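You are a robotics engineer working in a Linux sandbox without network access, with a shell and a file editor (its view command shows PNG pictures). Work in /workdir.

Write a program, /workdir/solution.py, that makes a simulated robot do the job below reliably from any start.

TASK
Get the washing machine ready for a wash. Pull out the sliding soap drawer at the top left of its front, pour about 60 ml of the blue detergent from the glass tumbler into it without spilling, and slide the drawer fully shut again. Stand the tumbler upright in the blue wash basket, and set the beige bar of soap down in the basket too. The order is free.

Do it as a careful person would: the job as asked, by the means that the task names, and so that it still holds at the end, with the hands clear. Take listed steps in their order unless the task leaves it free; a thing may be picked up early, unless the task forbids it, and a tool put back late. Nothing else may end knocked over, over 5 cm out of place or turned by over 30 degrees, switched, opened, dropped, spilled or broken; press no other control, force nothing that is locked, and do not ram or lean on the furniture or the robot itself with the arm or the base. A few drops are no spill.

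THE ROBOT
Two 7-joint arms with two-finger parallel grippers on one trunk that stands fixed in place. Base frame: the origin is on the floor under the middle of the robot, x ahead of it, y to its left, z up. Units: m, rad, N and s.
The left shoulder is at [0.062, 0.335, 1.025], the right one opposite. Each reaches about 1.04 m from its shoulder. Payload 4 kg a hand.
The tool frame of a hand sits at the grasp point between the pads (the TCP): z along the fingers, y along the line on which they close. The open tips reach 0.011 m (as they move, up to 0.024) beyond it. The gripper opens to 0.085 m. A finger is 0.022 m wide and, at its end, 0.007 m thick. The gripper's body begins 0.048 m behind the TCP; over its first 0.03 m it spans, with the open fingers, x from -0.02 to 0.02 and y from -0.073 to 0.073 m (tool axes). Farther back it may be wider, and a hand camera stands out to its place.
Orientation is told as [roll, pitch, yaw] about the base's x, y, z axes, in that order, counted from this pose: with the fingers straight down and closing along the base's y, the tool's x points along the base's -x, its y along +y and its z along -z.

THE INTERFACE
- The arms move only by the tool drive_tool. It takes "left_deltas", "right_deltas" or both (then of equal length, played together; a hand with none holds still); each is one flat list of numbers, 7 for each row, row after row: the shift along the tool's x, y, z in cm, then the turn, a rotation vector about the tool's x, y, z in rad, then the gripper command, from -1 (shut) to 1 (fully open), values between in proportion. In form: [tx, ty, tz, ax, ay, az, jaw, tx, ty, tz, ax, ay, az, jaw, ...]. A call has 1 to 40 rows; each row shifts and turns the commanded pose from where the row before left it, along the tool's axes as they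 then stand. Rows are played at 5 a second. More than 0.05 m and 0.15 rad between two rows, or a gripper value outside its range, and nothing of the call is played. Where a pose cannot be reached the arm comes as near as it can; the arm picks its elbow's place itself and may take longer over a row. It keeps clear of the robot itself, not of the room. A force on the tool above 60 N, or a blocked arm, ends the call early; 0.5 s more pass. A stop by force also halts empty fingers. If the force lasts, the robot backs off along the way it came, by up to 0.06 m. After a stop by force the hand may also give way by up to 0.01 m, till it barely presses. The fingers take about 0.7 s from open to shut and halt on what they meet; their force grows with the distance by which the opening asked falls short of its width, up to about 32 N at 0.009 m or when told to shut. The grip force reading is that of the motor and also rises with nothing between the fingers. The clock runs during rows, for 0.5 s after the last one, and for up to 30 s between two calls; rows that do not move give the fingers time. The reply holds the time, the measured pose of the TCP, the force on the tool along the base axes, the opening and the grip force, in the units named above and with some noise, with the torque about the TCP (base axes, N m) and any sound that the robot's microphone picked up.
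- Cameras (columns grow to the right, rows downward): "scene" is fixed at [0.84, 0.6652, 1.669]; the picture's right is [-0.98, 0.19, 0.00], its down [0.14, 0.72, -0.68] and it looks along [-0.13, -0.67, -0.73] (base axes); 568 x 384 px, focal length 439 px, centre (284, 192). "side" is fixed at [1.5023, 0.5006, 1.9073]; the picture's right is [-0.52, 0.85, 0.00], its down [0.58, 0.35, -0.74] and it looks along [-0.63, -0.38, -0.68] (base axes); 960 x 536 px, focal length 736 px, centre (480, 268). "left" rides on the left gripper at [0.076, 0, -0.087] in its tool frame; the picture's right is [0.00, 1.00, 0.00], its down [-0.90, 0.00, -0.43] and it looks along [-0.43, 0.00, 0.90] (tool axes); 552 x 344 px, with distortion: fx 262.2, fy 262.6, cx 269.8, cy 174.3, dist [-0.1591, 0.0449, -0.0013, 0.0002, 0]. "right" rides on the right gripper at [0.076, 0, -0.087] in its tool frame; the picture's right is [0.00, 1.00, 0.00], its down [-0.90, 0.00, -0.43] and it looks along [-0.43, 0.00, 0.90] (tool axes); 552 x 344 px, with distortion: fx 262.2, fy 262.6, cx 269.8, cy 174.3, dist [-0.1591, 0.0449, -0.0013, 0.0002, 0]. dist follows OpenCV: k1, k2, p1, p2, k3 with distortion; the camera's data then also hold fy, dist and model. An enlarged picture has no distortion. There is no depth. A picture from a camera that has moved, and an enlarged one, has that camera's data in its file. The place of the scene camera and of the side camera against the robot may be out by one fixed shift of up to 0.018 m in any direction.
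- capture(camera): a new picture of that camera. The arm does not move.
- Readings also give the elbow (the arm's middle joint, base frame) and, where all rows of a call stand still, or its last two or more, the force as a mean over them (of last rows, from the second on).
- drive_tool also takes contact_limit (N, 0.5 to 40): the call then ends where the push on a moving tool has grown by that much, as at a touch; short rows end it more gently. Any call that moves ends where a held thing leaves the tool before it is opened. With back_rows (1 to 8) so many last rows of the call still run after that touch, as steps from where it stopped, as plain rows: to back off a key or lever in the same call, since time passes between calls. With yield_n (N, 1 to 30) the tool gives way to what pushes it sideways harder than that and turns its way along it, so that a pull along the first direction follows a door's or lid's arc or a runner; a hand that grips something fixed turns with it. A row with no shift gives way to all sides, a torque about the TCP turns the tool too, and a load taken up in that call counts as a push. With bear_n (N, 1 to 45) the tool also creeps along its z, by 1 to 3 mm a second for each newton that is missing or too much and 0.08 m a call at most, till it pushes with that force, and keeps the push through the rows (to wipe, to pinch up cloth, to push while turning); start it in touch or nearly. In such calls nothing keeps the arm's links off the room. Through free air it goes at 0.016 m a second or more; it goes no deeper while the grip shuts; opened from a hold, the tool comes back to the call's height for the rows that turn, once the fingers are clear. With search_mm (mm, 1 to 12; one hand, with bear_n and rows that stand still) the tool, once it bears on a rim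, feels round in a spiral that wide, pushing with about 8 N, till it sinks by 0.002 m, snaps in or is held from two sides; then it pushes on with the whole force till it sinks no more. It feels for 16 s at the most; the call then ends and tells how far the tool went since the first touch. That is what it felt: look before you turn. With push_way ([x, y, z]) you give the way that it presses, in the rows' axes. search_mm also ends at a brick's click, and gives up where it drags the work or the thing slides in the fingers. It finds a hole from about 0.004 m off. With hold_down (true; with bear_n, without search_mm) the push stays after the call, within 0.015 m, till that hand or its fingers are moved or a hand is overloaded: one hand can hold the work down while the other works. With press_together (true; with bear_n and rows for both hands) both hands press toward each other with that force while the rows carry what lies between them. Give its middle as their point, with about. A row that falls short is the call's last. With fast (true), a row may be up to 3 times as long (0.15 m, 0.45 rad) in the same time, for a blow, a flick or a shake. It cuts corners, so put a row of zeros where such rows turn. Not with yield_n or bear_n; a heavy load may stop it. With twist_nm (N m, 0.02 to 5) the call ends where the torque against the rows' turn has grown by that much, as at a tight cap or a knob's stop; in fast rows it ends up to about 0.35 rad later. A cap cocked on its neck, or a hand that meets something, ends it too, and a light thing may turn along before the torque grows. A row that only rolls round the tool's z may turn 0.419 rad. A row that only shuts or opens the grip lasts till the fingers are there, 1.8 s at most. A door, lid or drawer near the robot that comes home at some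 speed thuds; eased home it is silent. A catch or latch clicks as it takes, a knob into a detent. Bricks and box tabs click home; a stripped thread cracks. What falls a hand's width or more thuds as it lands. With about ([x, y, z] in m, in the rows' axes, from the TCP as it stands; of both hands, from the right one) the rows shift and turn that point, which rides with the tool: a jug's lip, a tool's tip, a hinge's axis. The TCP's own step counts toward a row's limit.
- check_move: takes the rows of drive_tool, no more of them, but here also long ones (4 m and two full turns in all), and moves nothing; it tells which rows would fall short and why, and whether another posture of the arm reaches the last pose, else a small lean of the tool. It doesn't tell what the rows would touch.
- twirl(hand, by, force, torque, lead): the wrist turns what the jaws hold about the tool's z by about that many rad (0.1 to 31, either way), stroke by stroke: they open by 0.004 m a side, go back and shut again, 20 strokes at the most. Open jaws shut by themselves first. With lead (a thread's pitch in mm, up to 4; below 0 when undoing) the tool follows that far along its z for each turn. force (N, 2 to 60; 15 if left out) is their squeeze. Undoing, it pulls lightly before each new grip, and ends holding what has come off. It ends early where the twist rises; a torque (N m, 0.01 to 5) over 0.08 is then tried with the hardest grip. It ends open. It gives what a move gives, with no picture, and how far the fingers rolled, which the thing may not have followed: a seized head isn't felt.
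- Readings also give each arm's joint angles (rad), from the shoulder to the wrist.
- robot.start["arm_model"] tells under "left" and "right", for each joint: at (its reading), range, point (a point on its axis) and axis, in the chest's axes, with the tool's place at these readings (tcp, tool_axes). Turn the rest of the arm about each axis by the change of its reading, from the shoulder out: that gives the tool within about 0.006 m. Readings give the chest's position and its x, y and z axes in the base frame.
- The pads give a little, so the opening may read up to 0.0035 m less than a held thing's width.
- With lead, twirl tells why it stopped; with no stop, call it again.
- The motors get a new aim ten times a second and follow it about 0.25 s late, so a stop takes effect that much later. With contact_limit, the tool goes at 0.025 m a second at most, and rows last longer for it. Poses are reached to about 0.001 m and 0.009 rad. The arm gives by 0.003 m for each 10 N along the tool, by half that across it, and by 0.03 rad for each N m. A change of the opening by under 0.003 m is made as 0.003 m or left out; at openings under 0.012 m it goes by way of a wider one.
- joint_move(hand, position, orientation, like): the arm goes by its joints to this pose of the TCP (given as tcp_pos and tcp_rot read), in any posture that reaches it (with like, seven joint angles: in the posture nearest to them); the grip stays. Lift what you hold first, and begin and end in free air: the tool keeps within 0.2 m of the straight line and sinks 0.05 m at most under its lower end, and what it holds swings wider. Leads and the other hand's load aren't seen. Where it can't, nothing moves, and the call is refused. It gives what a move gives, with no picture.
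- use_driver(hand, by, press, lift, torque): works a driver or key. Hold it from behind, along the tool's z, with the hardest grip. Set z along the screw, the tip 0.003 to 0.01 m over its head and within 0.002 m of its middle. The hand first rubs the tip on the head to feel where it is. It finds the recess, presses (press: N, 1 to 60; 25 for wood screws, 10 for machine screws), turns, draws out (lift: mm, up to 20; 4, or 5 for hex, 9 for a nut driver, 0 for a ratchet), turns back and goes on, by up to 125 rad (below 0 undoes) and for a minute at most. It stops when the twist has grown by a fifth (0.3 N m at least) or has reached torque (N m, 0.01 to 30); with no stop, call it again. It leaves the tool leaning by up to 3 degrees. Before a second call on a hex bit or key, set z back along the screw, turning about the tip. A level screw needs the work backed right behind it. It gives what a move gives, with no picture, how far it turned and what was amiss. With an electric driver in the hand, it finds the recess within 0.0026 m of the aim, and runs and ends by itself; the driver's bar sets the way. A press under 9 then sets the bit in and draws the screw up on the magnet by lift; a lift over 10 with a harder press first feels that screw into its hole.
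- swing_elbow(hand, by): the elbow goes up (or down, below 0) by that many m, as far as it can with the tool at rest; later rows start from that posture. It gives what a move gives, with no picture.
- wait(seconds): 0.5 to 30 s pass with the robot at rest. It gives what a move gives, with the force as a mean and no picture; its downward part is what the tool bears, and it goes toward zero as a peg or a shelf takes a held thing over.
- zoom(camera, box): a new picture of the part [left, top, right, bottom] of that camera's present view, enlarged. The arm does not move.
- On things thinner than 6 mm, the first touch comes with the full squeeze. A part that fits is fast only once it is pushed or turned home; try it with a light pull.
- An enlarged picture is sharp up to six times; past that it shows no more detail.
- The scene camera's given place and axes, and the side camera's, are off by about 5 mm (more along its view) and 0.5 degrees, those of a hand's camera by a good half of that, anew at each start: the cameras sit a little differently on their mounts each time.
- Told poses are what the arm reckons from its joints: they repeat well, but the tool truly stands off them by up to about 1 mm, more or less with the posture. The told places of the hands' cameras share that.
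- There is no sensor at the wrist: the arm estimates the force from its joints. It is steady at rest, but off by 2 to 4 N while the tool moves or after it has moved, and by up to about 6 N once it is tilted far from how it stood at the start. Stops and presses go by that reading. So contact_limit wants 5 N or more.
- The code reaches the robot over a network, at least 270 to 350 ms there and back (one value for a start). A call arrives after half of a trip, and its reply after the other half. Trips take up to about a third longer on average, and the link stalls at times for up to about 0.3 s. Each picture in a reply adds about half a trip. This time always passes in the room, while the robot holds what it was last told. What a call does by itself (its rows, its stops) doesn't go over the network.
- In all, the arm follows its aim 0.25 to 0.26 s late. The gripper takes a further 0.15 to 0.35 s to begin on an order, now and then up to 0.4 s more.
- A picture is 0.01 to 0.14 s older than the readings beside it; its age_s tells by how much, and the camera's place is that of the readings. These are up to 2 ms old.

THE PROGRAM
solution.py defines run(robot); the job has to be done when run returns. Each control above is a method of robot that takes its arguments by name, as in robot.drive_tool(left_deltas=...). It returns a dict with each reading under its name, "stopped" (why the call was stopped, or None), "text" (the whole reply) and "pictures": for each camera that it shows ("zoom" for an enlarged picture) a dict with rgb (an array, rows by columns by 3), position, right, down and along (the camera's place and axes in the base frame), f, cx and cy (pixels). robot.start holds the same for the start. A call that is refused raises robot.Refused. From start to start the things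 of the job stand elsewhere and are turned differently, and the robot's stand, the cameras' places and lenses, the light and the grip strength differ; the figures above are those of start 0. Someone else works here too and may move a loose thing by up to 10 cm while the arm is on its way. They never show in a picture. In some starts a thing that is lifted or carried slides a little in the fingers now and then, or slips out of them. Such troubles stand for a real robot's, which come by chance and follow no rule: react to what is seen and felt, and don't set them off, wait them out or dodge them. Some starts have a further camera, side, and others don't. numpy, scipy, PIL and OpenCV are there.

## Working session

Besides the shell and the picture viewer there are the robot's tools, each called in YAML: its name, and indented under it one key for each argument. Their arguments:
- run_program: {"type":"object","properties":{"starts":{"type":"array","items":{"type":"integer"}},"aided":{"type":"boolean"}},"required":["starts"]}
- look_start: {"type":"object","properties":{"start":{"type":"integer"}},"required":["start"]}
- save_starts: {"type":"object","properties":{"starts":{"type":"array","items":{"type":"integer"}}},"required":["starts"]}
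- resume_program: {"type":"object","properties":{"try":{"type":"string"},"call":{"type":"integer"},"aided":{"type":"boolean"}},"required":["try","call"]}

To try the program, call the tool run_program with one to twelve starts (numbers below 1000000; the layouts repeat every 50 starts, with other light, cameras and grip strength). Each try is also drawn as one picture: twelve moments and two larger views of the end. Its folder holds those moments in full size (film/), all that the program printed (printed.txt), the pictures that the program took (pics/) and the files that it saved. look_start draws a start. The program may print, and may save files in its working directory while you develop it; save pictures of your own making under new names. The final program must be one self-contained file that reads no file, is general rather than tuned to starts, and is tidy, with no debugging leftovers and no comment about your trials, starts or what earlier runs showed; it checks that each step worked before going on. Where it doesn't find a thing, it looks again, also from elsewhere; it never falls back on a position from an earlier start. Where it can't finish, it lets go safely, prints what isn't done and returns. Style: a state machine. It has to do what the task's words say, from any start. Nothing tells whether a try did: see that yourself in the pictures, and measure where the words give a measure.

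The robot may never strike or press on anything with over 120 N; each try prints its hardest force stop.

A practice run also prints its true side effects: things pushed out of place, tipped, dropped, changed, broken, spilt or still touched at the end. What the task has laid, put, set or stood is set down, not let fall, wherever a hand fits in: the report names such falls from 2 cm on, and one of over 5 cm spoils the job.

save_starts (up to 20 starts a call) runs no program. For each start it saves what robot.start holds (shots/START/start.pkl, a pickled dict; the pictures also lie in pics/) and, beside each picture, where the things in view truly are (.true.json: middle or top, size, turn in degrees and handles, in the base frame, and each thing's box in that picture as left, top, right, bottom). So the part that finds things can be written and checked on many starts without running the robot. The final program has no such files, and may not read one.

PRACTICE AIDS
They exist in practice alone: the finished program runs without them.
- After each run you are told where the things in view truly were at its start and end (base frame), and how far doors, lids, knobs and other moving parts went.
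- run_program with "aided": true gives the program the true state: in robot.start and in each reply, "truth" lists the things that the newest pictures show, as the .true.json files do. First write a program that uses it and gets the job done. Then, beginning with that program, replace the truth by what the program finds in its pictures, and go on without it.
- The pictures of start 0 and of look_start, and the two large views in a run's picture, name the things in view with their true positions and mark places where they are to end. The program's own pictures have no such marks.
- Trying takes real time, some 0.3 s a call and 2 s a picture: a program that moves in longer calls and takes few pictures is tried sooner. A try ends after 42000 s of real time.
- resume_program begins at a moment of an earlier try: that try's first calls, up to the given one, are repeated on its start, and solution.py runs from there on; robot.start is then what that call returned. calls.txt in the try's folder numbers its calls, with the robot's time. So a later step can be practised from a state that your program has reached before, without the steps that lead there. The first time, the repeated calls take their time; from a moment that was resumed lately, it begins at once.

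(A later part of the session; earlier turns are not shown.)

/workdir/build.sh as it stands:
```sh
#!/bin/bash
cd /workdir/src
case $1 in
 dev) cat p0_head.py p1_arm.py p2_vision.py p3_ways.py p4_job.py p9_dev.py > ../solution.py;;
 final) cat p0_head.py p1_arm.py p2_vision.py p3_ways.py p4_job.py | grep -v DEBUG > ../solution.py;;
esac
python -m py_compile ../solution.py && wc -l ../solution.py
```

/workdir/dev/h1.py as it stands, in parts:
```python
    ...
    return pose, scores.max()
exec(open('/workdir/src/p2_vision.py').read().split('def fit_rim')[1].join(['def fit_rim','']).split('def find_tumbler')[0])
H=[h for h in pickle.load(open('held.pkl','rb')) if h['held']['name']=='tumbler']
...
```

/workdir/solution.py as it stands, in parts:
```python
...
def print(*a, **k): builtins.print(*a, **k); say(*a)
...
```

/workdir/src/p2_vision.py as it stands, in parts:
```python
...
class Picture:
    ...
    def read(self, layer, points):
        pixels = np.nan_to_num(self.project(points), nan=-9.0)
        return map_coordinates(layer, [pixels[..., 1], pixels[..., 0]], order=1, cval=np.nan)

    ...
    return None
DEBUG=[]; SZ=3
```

View /workdir/dev/a.png

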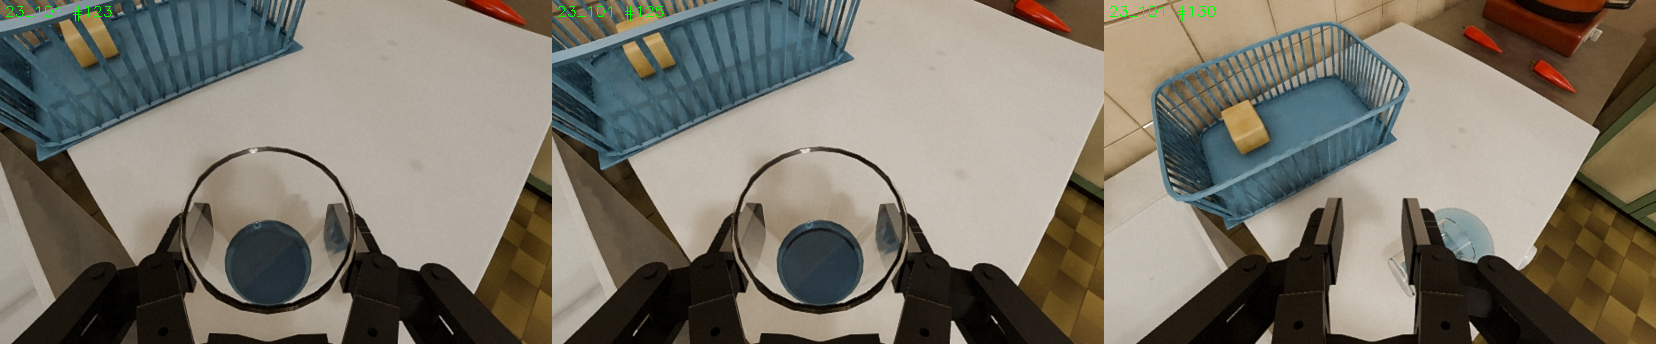

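```bash
cd /workdir; ./build.sh final; grep -n -i -E "debug|SZ|truth|open\(|pickle|trial|earlier run" solution.py; awk 'length>120' solution.py | wc -l; python -m pyflakes solution.py 2>&1 | head; sed -n '/^class Picture/,/detergent$/p' solution.py | head -470
```

```text
1985 ../solution.py
0
python3.13: No module named pyflakes
class Picture:
    """A picture and its camera.  Its fields are logarithms, counted from the whitest surface in it."""

    def __init__(self, data):
        axes = np.column_stack([data["right"], data["down"], data["along"]])
        self.pose = shift(*data["position"])
        self.pose[:3, :3] = Rotation.from_matrix(axes).as_matrix()
        self.focal = np.array([data["f"], data.get("fy", data["f"])])
        self.centre = np.array([data["cx"], data["cy"]]) - 0.5
        self.dist = np.zeros(5) if data.get("dist") is None else np.array(data["dist"])
        red, green, blue = np.log(np.moveaxis(data["rgb"], 2, 0).astype(np.float32) + 8)
        light, warm = (red + 2 * green + blue) / 4, cv2.GaussianBlur(red - blue, (0, 0), 0.7)
        bright = (light >= np.percentile(light, 95) - 0.35) & (warm >= min(-0.15, warm.max()))
        balance = np.clip(np.percentile(warm[bright], 15), -0.15, 0.35) if bright.any() else 0.0
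        self.light, self.warm = light - np.percentile(light, 95), warm - np.float32(balance)
        self.blue = ramp(-self.warm, 0.12, 0.4) * ramp(self.light, -2.4, -1.9)
        self.white = ramp(self.light, -1.0, -0.45) * ramp(np.abs(self.warm), 0.26, 0.1)
        red_hue = ramp(cv2.GaussianBlur(green - (red + blue) / 2, (0, 0), 0.7), -0.05, -0.2)
        shade = 0.6 * np.minimum(self.light, 0)         # shadows on the white top are warm, too
        self.beige = ramp(self.warm + shade, 0.05, 0.32) * (1 - red_hue)
        self.hidden = np.zeros(light.shape, np.uint8)

    def project(self, points):
        """Columns and rows; not a number for points behind the camera."""
        local = (points - place_of(self.pose)) @ self.pose[:3, :3]
        xy = local[..., :2] / np.where(local[..., 2:] > 0.01, local[..., 2:], np.nan)
        k1, k2, p1, p2, k3 = self.dist
        r2 = (xy ** 2).sum(-1, keepdims=True)
        xy = xy * (1 + r2 * (k1 + r2 * (k2 + r2 * k3)) + 2 * (xy @ (p2, p1))[..., None]) + r2 * (p2, p1)
        return xy * self.focal + self.centre

    def hide(self, points):
        """Take the hull of the points for unknown."""
        pixels = self.project(points)
        pixels = np.clip(pixels[np.isfinite(pixels[:, 0])], -5000, 5000).astype(np.int32)
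        if len(pixels) > 2:
            cv2.fillConvexPoly(self.hidden, cv2.convexHull(pixels), 1)
        return self

    def hide_fingers(self, tool, gap):
        tip, inner = tip_reach(gap), gap / 2 - 0.001
        parts = [(0.012, (inner, inner + 0.012), (tip - 0.04, tip + 0.001)),
                 (0.015, (inner + 0.002, inner + 0.024), (tip - 0.052, tip - 0.036)),
                 (0.019, (0.7 * inner, inner + 0.028), (-0.08, tip - 0.055))]
        for side, (x, y, z) in itertools.product((-1, 1), parts):
            self.hide(apply(tool, list(itertools.product((-x, x), side * np.array(y), z))))
        return self

    def hide_palm(self, tool):
        """Hide the gripper's body and what lies in its shadow."""
        return self.hide(apply(tool, lattice((-0.02, 0.01), (-0.06, 0.06), (-0.06, -0.02))))

    def layer(self, field, blur=0.0):
        """A field ready for reading: blurred, and not a number where the view is hidden."""
        field = cv2.GaussianBlur(field, (0, 0), blur) if blur else field
        return np.where(self.hidden, np.nan, field)

    def read(self, layer, points):
        pixels = np.nan_to_num(self.project(points), nan=-9.0)
        return map_coordinates(layer, [pixels[..., 1], pixels[..., 0]], order=1, cval=np.nan)

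    def beside(self, layer, points, tangents, reach):
        """The layer `reach` metres to the left and to the right of a curve, as the camera sees it."""
        left = reach * unit(np.cross(tangents, points - place_of(self.pose)))
        return self.read(layer, points + left), self.read(layer, points - left)

    def pixel_size(self, point):
        return norm(point - place_of(self.pose)) / self.focal[0]

    def box_round(self, points, margin):
        pixels = self.project(points)
        low, high = np.nanmin(pixels, 0), np.nanmax(pixels, 0)
        box = [*(low - margin * (high - low) / 2), *(high + margin * (high - low) / 2)]
        return [int(v) for v in np.clip(box, 0, 2 * self.hidden.shape[::-1])]


def ramp(values, zero, one):
    return np.clip((values - zero) / (one - zero), 0, 1)


def in_plain_view(points):
    """Whether points in a hand camera's frame lie in its picture, beside the fingers."""
    x, y = np.moveaxis(points[..., :2] / np.maximum(points[..., 2:], 1e-6), -1, 0)
    return (np.abs(x) < 0.95) & (y > -0.6) & (y < np.where(np.abs(x) < 0.28, 0.55, 0.15))


def known_mean(values, weights=1.0, least=0.0):
    """Mean over the last axis of the values that are known; those lacking from a share `least` count as zero."""
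    weights = np.broadcast_to(weights, values.shape)
    known = np.maximum((weights * np.isfinite(values)).sum(-1), least * weights.sum(-1))
    return np.nansum(weights * values, -1) / np.maximum(known, 1e-9)


def climb(score, pose, x=0.0, y=0.0, z=0.0, yaw=0.0, halvings=3):
    """The best pose near a first one, by ever smaller steps in its own frame; and its score."""
    steps = dict(x=x, y=y, z=z, yaw=yaw)
    o = options(**{name: (0.0, -step, step) if step else (0.0,) for name, step in steps.items()})
    for size in 0.5 ** np.arange(halvings + 1):
        moves = shift(size * o.x, size * o.y, size * o.z) @ turn("z", size * o.yaw)
        for _ in range(10):
            scores = score(pose @ moves)
            pose = pose @ moves[scores.argmax()]
            if not scores.argmax():
                break
    return pose, scores.max()


def best_apart(poses, scores, count, distance, angle=np.inf):
    """The best few poses that are not near each other."""
    scores, picks = np.array(scores), []
    while len(picks) < count and len(scores) and scores.max() > -np.inf:
        picks.append(poses[scores.argmax()])
        far, turned = apart(poses, picks[-1])
        scores[(far < distance) & (turned < angle)] = -np.inf
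    return picks


def in_batches(score, poses):
    return np.concatenate([np.zeros(0)] + [score(poses[i:i + 2000]) for i in range(0, len(poses), 2000)])


def line(a, b, count):
    """Points along a straight edge, and their tangents."""
    return np.linspace(a, b, count), np.tile(np.subtract(b, a), (count, 1))


def circle(radius, z, count=48):
    angle = np.arange(count) * 2 * np.pi / count
    ring = np.column_stack([np.cos(angle), np.sin(angle), np.zeros(count)])
    return radius * ring + (0, 0, z), np.cross((0, 0, 1), ring)


def joined(*curves):
    return tuple(np.concatenate(part) for part in zip(*curves))


def sides(picture, layer, poses, curve, reach):
    """The layer to the left and to the right of a curve (points, tangents) on a thing at these poses."""
    tangents = curve[1] @ np.swapaxes(poses[..., :3, :3], -1, -2)
    return picture.beside(layer, apply(poses, curve[0]), tangents, reach)


def on_the_top(world, step, margin):
    """Level poses all over the machine's top, at the height of what a thing there stands on."""
    o = options(x=np.arange(TOP_X[0] + margin, TOP_X[1] - margin, step),
                y=np.arange(TOP_Y[0] + margin, TOP_Y[1] - margin, step))
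    spots = place_of(world.machine @ shift(o.x, o.y, TOP))
    inside = world.basket is not None and world.basket_distance(spots)[1] < 0
    return shift(spots[:, 0], spots[:, 1], TOP + BASKET_FLOOR * inside)


def facing_as(before, pose):
    """Of the two ways round of a symmetric thing, the one nearer to how it stood before."""
    turned = before is not None and abs(wrap(yaw_of(pose) - yaw_of(before))) > np.pi / 2
    return pose @ turn("z", np.pi * turned)


# ---- the machine

def top_edges():
    """The top's edges, each with the top on its left: right, back, left, front."""
    (front, back), (right, left) = TOP_X, TOP_Y
    return [line((front + 0.02, right, TOP), (back - 0.02, right, TOP), 24),
            line((back, right + 0.02, TOP), (back, left - 0.02, TOP), 24),
            line((back - 0.02, left, TOP), (front + 0.02, left, TOP), 24),
            line((front, left - 0.02, TOP), (front, right + 0.02, TOP), 24)]


def lattice(xs, ys, zs):
    return np.array(list(itertools.product(xs, ys, zs)))


def find_machine_roughly(pictures):
    """The machine as a white top with the basket on it, between the white sink, the tiled wall and a dark table."""
    middle = np.array([np.mean(TOP_X), np.mean(TOP_Y), 0])
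    depth, width = np.linspace(*np.add(TOP_X, (0.025, -0.025)), 6), np.linspace(*np.add(TOP_Y, (0.025, -0.025)), 6)
    parts = [(lattice(depth, width, [TOP]), lambda p: 2 * np.maximum(p.white, p.blue) - 1.6),
             (lattice(depth[1:5], (0.25, 0.35), [TOP]), lambda p: p.white - 0.5),
             (lattice([0.6], width, (1.0, 1.1)), lambda p: ramp(p.light, -1.1, -0.6) * ramp(p.warm, 0.05, 0.15) - 0.5),
             (lattice(depth[1:5], (-0.56, -0.64), [TOP]), lambda p: ramp(p.light, -0.4, -0.9) - 0.5)]
    points, tangents = joined(*top_edges()[:2])
    edges = points[::2] - middle, tangents[::2]

    def scorer(reach):
        blurs = [0.4 * reach / p.pixel_size(np.array([0.6, 0, TOP])) for p in pictures]
        areas = [(p, p.layer(look(p), blur), area - middle) for p, blur in zip(pictures, blurs) for area, look in parts]
        whites = [(p, p.layer(p.white + 0.5 * p.blue, blur)) for p, blur in zip(pictures, blurs)]
        return lambda poses: (
            sum(known_mean(p.read(layer, apply(poses, area)), least=1) for p, layer, area in areas)
            + sum(known_mean(np.subtract(*sides(p, layer, poses, edges, reach)) - 0.1, least=1) for p, layer in whites))

    spots = lattice(np.arange(-0.3, 1.3, 0.04), np.arange(-1.1, 1.1, 0.04), [TOP + 0.04])
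    blue = sum(np.nan_to_num(p.read(p.layer(p.blue, 0.035 * p.focal[0]), spots)) for p in pictures)
    if blue.max() < 0.4:
        return None
    spots = spots[norm(spots - spots[blue.argmax()]) < 0.42]
    poses = planar(spots[:, :1], spots[:, 1:2], np.arange(0, 360, 7.5) * DEG).reshape(-1, 4, 4)
    poses = poses[place_of(inv(poses))[:, 0] < -middle[0]]
    firsts = best_apart(poses, in_batches(scorer(0.04), poses), 8, 0.1, 20 * DEG)
    fine = scorer(0.025)
    fits = [climb(fine, first, 0.02, 0.02, yaw=3 * DEG) for first in firsts]
    pose, score = max(fits, key=lambda fit: fit[1])
    return pose @ shift(*-middle) if score > 0.8 else None


def find_machine(picture, rough):
    """The machine by the front and side edges of its top, seen from above by a camera of inexact height."""
    right, _, left, front = top_edges()
    middle = shift(0.12, np.mean(TOP_Y))
    edges = [(points - place_of(middle), tangents) for points, tangents in (right, left, front)]
    pixel = picture.pixel_size(place_of(rough) + (0, 0, TOP))

    def scorer(reach):
        layer = picture.layer(picture.white + np.maximum(picture.light, -1.2), 0.5 * reach / pixel)
        return lambda poses: np.array([
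            known_mean(np.clip(np.subtract(*sides(picture, layer, poses, edge, reach)), -0.3, 1.2), least=0.3)
            for edge in edges])

    o = options(x=np.arange(-7, 8) * 0.012, y=np.arange(-7, 8) * 0.012, yaw=np.arange(-15, 16, 2.5) * DEG)
    poses = rough @ middle @ planar(o.x, o.y, o.yaw)
    coarse = scorer(0.012)
    pose = poses[in_batches(lambda p: coarse(p).sum(0), poses).argmax()]
    for reach in (0.012, 0.006, 0.0025):
        fine = scorer(reach)
        pose, _ = climb(lambda p: fine(p).sum(0) - (p[:, 2, 3] / 0.04) ** 2, pose, reach, reach, reach, 3 * reach)
    if scorer(0.006)(pose[None]).min() < 0.35:
        return None
    return shift(z=-pose[2, 3]) @ pose @ inv(middle)


# ---- the basket

def rounded_rectangle(half, radius, z, count=64):
    """Points and tangents, evenly spread."""
    ring = circle(radius, z, 64)[0]
    points = ring + np.sign(ring + 1e-9) * (half[0] - radius, half[1] - radius, 0)
    run = np.r_[0, np.cumsum(norm(np.diff(points, axis=0, append=points[:1])))]
    at = np.arange(count) * run[-1] / count
    points = np.column_stack([np.interp(at, run[:-1], column, period=run[-1]) for column in points.T])
    return points, np.roll(points, -1, 0) - np.roll(points, 1, 0)


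def find_basket(picture, world, glimpse=False):
    """The basket by the outlines of its blue rim and floor plate.  With `glimpse`, a small part of it will do."""
    rim = rounded_rectangle(np.subtract(BASKET_RIM, BASKET_TUBE), BASKET_CORNER, BASKET_HEIGHT - BASKET_TUBE)
    plate = rounded_rectangle(BASKET_BASE, 0.002, BASKET_FLOOR / 2)
    floor = lattice(np.linspace(-0.12, 0.12, 6), np.linspace(-0.08, 0.08, 4), [BASKET_FLOOR])
    body = np.concatenate([rim[0][::2], floor])
    outward = unit(np.cross(rim[1], (0, 0, 1))) - (0, 0, 0.17)
    pixel = picture.pixel_size(place_of(world.machine @ shift(0.35, -0.2, TOP + 0.05)))

    def evidence(poses, layer, reach):
        """For points of the model, how much the picture speaks for them: 1 at the most."""
        from_inside = ((place_of(inv(poses) @ picture.pose)[:, None] - rim[0]) * outward).sum(-1) < 0
        on, off = (sides(picture, layer, poses, rim, max(BASKET_TUBE + s * reach, 0))[1] for s in (-1, 1))
        return np.concatenate([np.where(from_inside, on - off, np.nan),
                               np.subtract(*sides(picture, layer, poses, plate, reach)),
                               picture.read(layer, apply(poses, body)) - 0.8], 1)

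    def scorer(reach):
        layer = picture.layer(picture.blue, 0.35 * reach / pixel)
        return lambda poses: np.nansum(evidence(poses, layer, reach), 1)

    spots = on_the_top(SimpleNamespace(machine=world.machine, basket=None), 0.02, 0.07)
    poses = (spots[:, None] @ turn("z", np.arange(0, 180, 9) * DEG)).reshape(-1, 4, 4)
    fits = best_apart(poses, in_batches(scorer(0.018), poses), 6, 0.04, 20 * DEG)
    fits += [] if world.basket is None else [world.basket]
    for reach in (0.008, 0.003):
        score = scorer(reach)
        fits = [climb(lambda p: score(p) - ((p[:, 2, 3] - TOP) / 0.007) ** 2, pose,
                      reach, reach, reach / 2, yaw=6 * reach, halvings=2)[0] for pose in fits]
    scores = score(np.array(fits))
    if world.basket is not None:
        scores *= 1 - 0.3 * np.sin(yaw_of(np.array(fits)) - yaw_of(world.basket)) ** 2
    pose = fits[scores.argmax()]
    on = picture.read(picture.layer(picture.blue), apply(pose, rim[0]))
    least_score, least_seen = (15, 0.2) if glimpse else (35, 0.55)
    if scores.max() < least_score or np.isfinite(on).mean() < least_seen or known_mean(on) < 0.5:
        return None
    return facing_as(world.basket, planar(*place_of(pose)[:2], yaw_of(pose), TOP))


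# ---- the soap

def soap_outline(size):
    return lattice((-0.5, 0.5), (-0.5, 0.5), (0, 1)) * size


def soap_score(picture, size, reach, pixel):
    """A function that tells how well the soap's outline at given poses parts beige from the rest."""
    half, layer = np.array(size) / 2, picture.layer(picture.beige, max(0.5 * reach / pixel, 0.5))
    points, tangents, normals = [], [], []
    for axis, a, b in itertools.product(range(3), (-1, 1), (-1, 1)):
        one, other = a * np.eye(3)[axis - 1], b * np.eye(3)[axis - 2]
        for along in np.linspace(0.007 - half[axis], half[axis] - 0.007, int(size[axis] / 0.007)):
            points.append((one + other) * (half - 0.0005) + along * np.eye(3)[axis] + (0, 0, half[2]))
            tangents.append(np.cross(one, other))
            normals.append((one, other))
    points, tangents, normals = np.array(points), np.array(tangents), np.array(normals)
    core = lattice((-0.5, 0, 0.5), (-0.5, 0.5), (0.6, 1.4)) * half

    def score(poses):
        to_eye = place_of(inv(poses) @ picture.pose)[:, None] - points
        facing = np.einsum("pni,nki->pnk", to_eye, normals) > 0
        outline = facing[..., 0] * 1.0 - facing[..., 1]
        step = outline * np.subtract(*sides(picture, layer, poses, (points, tangents), reach))
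        filled = picture.read(layer, apply(poses, core))
        return known_mean(step, np.abs(outline), 0.4) + known_mean(np.minimum(filled - 0.8, 0), least=0.5)
    return score


def fit_soap(picture, size, poses, **freedom):
    """The soap's pose, setting out from the likeliest of the given ones; and how plainly it shows."""
    pixel = picture.pixel_size(np.median(place_of(poses), 0) + (0, 0, size[2]))
    coarse, middling, fine = (soap_score(picture, size, reach, pixel) for reach in (0.007, 0.003, 0.0012))
    fits = []
    for pose in best_apart(poses, in_batches(coarse, poses), 3, 0.015, 30 * DEG):
        pose, _ = climb(middling, pose, halvings=1, **freedom)
        pose, _ = climb(fine, pose, halvings=2, **{name: step / 3 for name, step in freedom.items()})
        fits.append((pose, middling(pose[None])[0]))
    return max(fits, key=lambda fit: fit[1])


def find_soap(picture, world):
    """The soap's pose, and its length, width and height as it lies.

    The camera's place is inexact, so a fit may lie off the ground; it is brought there along the line of sight.
    """
    spots = on_the_top(world, 0.01, 0.015)
    beige = picture.read(picture.layer(picture.beige, 2), place_of(spots) + (0, 0, 0.02))
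    poses = (spots[beige > 0.6, None] @ turn("z", np.arange(0, 180, 15) * DEG)).reshape(-1, 4, 4)
    if not len(poses):
        return None, world.soap_size
    a, b, c = SOAP
    fits = []
    for size, step in itertools.product(((a, b, c), (a, c, b), (b, c, a)), (0.0, 0.004)):
        pose, score = fit_soap(picture, size, poses, x=0.004, y=0.004, z=step, yaw=6 * DEG)
        off, sight = pose[2, 3] - world.ground(pose), place_of(pose) - place_of(picture.pose)
        fits.append((shift(*-sight * off / sight[2]) @ pose, score - (off / 0.05) ** 2, size))
    pose, score, size = max(fits, key=lambda fit: fit[1] + 0.18 * (fit[2] == world.soap_size))
    return (facing_as(world.soap, pose), size) if score > 0.5 else (None, world.soap_size)


def find_held_soap(picture, soap, size):
    """The soap between the fingers: where it is thought to be, or else slid from there."""
    o = options(x=np.arange(-6, 7) * 0.004, z=np.arange(-8, 6) * 0.004)
    pose, score = fit_soap(picture, size, soap @ shift(o.x, 0, o.z), x=0.003, y=0.002, z=0.004)
    return pose if score > 0.35 else None


# ---- the tumbler

def tumbler_outline():
    return np.concatenate([circle(radius, z, 24)[0] for radius, z in zip(TUMBLER_RADII, (0, TUMBLER_HEIGHT))])


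def fit_rim(picture, rims):
    """The rim, a thin dark ring, setting out from the likeliest of the given poses; and how plainly it shows."""
    ring = circle(RIM_RADIUS, 0.0, 56)

    def disc(radius):
        return cv2.getStructuringElement(cv2.MORPH_ELLIPSE, (2 * int(round(radius)) + 1,) * 2)

    def roughly(pixel, slack):
        light = cv2.GaussianBlur(picture.light, (0, 0), max(0.0003 / pixel, 0.5))
        thin = np.tanh(cv2.morphologyEx(light, cv2.MORPH_BLACKHAT, disc(max(0.0025 / pixel, 2))) / 0.4)
        layer = picture.layer(cv2.dilate(thin, disc(slack / pixel)), slack / pixel)
        reach = max(0.0025, 2.2 * pixel) + 2.5 * slack
        return lambda poses: known_mean(picture.read(layer, apply(poses, ring[0]))
                                        - np.mean(sides(picture, layer, poses, ring, reach), 0), least=0.6)

    def closely(pixel):
        layer = picture.layer(picture.light * max(3, pixel / 0.00033), max(0.0004 / pixel, 0.5))
        reach = max(0.0022, 2 * pixel)
        return lambda poses: known_mean(np.tanh(np.minimum(*sides(picture, layer, poses, ring, reach))
                                                - picture.read(layer, apply(poses, ring[0]))), least=0.6)

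    scores = in_batches(roughly(picture.pixel_size(np.median(place_of(rims), 0)), 0.0011), rims)
    fits = []
    for rim in best_apart(rims, scores, 6, 0.006):
        pixel = picture.pixel_size(place_of(rim))
        rim, _ = climb(roughly(pixel, 0.0007), rim, 0.002, 0.002, 0.002, halvings=1)
        fits.append(climb(closely(pixel), rim, 0.001, 0.001, 0.001))
    return max(fits, key=lambda fit: fit[1])


def find_tumbler(picture, world, enlarge):
    """The upright tumbler by its rim, seen from well above, over a dark pool of detergent.

    enlarge(picture, points) gives a closer look where a pool shows plainly and its rim does not.
    """
    light = picture.layer(picture.light, 1)
    pools = np.array([circle(0.014, z - TUMBLER_HEIGHT, 8)[0] for z in (0.018, 0.028, 0.038, 0.048)])
    surroundings = circle(0.055, 0.03 - TUMBLER_HEIGHT, 12)[0]

    def likely(rims):
        dark = picture.read(light, place_of(rims)[:, None, None] + pools) < -0.5
        return (unit(place_of(picture.pose) - place_of(rims))[:, 2] > 0.42) & (dark.mean(2).max(1) > 0.7)

    def pool_contrast(rims):
        pool = np.nan_to_num(picture.read(light, place_of(rims)[:, None, None] + pools)).max(2).min(1)
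        around = np.nan_to_num(picture.read(light, place_of(rims)[:, None] + surroundings), nan=-2)
        return np.percentile(around, 35, axis=1) - pool

    anywhere = on_the_top(world, 0.0025, 0.02) @ shift(z=TUMBLER_HEIGHT)
    anywhere = anywhere[likely(anywhere)]
    near = anywhere[:0]
    if world.tumbler is not None:
        near = anywhere[norm((place_of(anywhere) - place_of(world.tumbler))[:, :2]) < 0.015]
    for rims in filter(len, (near, anywhere)):
        (rim, score), contrast = fit_rim(picture, rims), pool_contrast(rims)
        if score < 0.45 and (contrast.max() > 0.9 or score > 0.07):
            guess = rims[contrast.argmax()] if contrast.max() > 0.9 else rim
            rims = rims[norm(place_of(rims) - place_of(guess)) < 0.06]
            outlines = apply(rims @ shift(z=-TUMBLER_HEIGHT), tumbler_outline()).reshape(-1, 3)
            rim, score = fit_rim(enlarge(picture, outlines), rims)
        height = rim[2, 3] - TUMBLER_HEIGHT - world.ground(rim)
        if score > 0.3 and abs(height) < 0.02 and likely(rim[None])[0]:
            return shift(*place_of(rim)[:2], world.ground(rim))
    return None


def find_level(picture, tumbler):
    """The height of the detergent over the tumbler's foot, by the far edge of its surface under the rim."""
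    o = options(x=np.arange(-4, 5) * 0.0015, y=np.arange(-4, 5) * 0.0015)
    rim, score = fit_rim(picture, tumbler @ shift(o.x, o.y, TUMBLER_HEIGHT))
    if score < 0.3:
        return None
    rim = planar(*place_of(rim)[:2], bearing(place_of(picture.pose), place_of(rim)), place_of(rim)[2])
    for point in apply(rim, circle(RIM_RADIUS, 0.0, 96)[0]):
        picture.hide(point + lattice(*[(-0.0014, 0.0014)] * 3))
    points, tangents = circle(1.0, 0.0, 120)
    far = points[:, 0] > 0.25
    levels = np.arange(TUMBLER_FLOOR, TUMBLER_HEIGHT - 0.006, 0.0002)
    edges = inner_radius(levels)[:, None, None] * points[far] + place_of(shift(z=levels - TUMBLER_HEIGHT))[:, None]
    inside, outside = sides(picture, picture.layer(picture.light, 1.0), rim, (edges, tangents[far]), 0.0008)
    scores = known_mean(np.tanh((outside - inside) / 0.6), least=0.6)
    top = (scores > 0.7 * scores.max()) & (np.abs(levels - levels[scores.argmax()]) < 0.003)
    return np.average(levels[top], weights=scores[top]) if scores.max() > 0.25 else None


def find_held_tumbler(picture, tumbler):
    """The tumbler between the fingers: where it is thought to be, or else slid from there."""
    for x, z in ((np.arange(-2, 3), np.arange(-3, 4)), (np.arange(-7, 8), np.arange(-12, 5))):
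        o = options(x=x * 0.002, y=(-0.002, 0, 0.002), z=z * 0.002)
        rim, score = fit_rim(picture, tumbler @ shift(o.x, o.y, o.z + TUMBLER_HEIGHT))
        if score > 0.3:
            return rim @ shift(z=-TUMBLER_HEIGHT)
    return None

# --------------------------------------------------------------------------- detergent
```

```bash
cd /workdir; tail -4 src/p2_vision.py | cat -A | cut -c1-80; python - <<'E'
s=open('/workdir/src/p2_vision.py').read()
s=s.replace("\nDEBUG=[]; SZ=3\n","\n\nDEBUG=[]\n") if s.count("    return None\nDEBUG=[]; SZ=3") else s.replace("DEBUG=[]; SZ=3","DEBUG=[]")
open('/workdir/src/p2_vision.py','w').write(s)
E
./build.sh final; python - <<'E'
import ast,re
src=open('/workdir/solution.py').read(); t=ast.parse(src)
names=[n.name for n in ast.walk(t) if isinstance(n,(ast.FunctionDef,ast.ClassDef))]
for n in t.body:
    if isinstance(n,ast.Assign):
        names+=[x.id for tg in n.targets for x in ast.walk(tg) if isinstance(x,ast.Name)]
    if isinstance(n,(ast.Import,ast.ImportFrom)): names+=[a.asname or a.name for a in n.names]
print('unused:',[n for n in names if len(re.findall(r'\b'+n+r'\b',src))<2])
L=src.split('\n')
for i,l in enumerate(L):
    if (l.startswith(('def ','class ','# ---')) and not (L[i-1]=='' and L[i-2]=='') and not L[i-2].startswith('# ---')): print(i+1,l[:90])
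    if l.rstrip()!=l: print('ws',i+1)
E
grep -n "#" solution.py | grep -v -- "----" | cut -c1-150
```

```text
        if score > 0.3:$
            return rim @ shift(z=-TUMBLER_HEIGHT)$
    return None$
DEBUG=[]; SZ=3$
1986 ../solution.py
unused: []
1391 # --------------------------------------------------------------------------- the job
24:# The machine, in its own frame.
31:# The loose things.
33:BASKET_RIM, BASKET_BASE = (0.171, 0.131), (0.152, 0.113)    # half sizes
36:TUMBLER_RADII = (0.026, 0.0325)                             # outside, at foot and rim
37:RIM_RADIUS = 0.0308                                         # of the dark ring as which the rim shows
40:LIP_HEAD = 0.0028       # detergent stops running while it still stands this far over the lip
41:RIDE_LEAN = 1.5 * DEG   # a tumbler that has ridden up between the fingers leans this much towards its lip
43:# The hand.
45:HANDLE_GAP = 0.055      # the opening with which the fingers go round the handle
46:SOAP_SQUEEZE = 0.0055   # shutting this far under the soap's width holds it and does not crack it
271:    # Keep-out boxes (low corner, high corner) in the machine's frame.
272:    ROOM = [((TOP_X[0], TOP_Y[0], 0), (TOP_X[1], TOP_Y[1], TOP)),       # the machine
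273:            ((-0.008, -0.215, 0.75), (0.03, -0.16, 0.805)),             # its dial
274:            ((-0.035, -0.43, 0), (0.03, 0.05, 0.675)),                  # its door
275:            ((0.58, -2, 0), (2, 2, 3)),                                 # the wall
276:            ((0.27, -2, 1.39), (1, 0.02, 3)),                           # the wall cupboard
277:            ((0.22, 0.22, 0.85), (1, 2, 3)),                            # heater and taps
278:            ((-0.03, 0.16, 0), (1, 2, 0.89)),                           # the sink
279:            ((0.03, -2, 0), (1, -0.5, 0.85)),                           # the side table
280:            ((0.08, -2, 0), (1, -0.74, 1.05))]                          # what stands on it
281:    # The robot's own beam, column, mast and arm bases, and all behind it, in the base frame.
346:    DOWN = np.diag([-1.0, 1.0, -1.0])       # the tool's axes at orientation [0, 0, 0]
355:        self.rest = {}      # the posture in which each arm waits while the other works
356:        self.sounds = ""    # what has been heard during moves
636:        shade = 0.6 * np.minimum(self.light, 0)         # shadows on the white top are warm, too
1403:    # The goals in their order, each with the number of troubles after which it is passed over.
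1405:    PATIENCE = 9        # troubles with one goal after which the job is given up
1406:    MOVED = 0.012       # a thing that is found this far from its place needs a new plan
1413:        self.camera = inv(self.mover.pose("left")) @ first["left"].pose     # in the tool frame
1415:        self.hand = None        # the hand that is away from its rest
1416:        self.held = None        # the thing in that hand, and how it is held
1417:        self.way_out = []       # poses through which that hand gets clear
1419:        self.vain_views = []    # places from which a search saw nothing
1423:        self.firm_tilt = None   # the tilt of the last pour, if the tumbler sat firm through it
1559:        for slack in 0.004 * np.arange(1, 6):       # each view reads a little differently, so ask less each time
1881:        grip = turn("z", -np.arctan2(grip[1, 2], grip[0, 2])) @ grip       # a held thing heads as the fingers do
```

```bash
cd /workdir; sed -i '1i\\' src/p4_job.py; ./build.sh final; sed -n 1386,1396p solution.py; cp solution.py dev/final_024.py; rm -rf dev/src_024; cp -r src dev/src_024
```

```text
1987 ../solution.py
                + 2 * shortfall(o.x, 0.14) + 3 * shortfall(self.world.basket_distance(spots + (0, 0, 0.09))[1], 0.09)
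                + 4 * shortfall(0.9 - away, 0.17) + 4 * shortfall(away - 0.35, 0.2))
        high, over = shift(z=onto[2, 3] - TOP) @ down, shift(z=0.025) @ down
        return sequence(onto @ grip, high, over, down, shift(z=0.04) @ down @ shift(z=-0.09)), cost


# --------------------------------------------------------------------------- the job

class Job:
    """The state machine.  Each state is a method that gives the name of the next state."""
```

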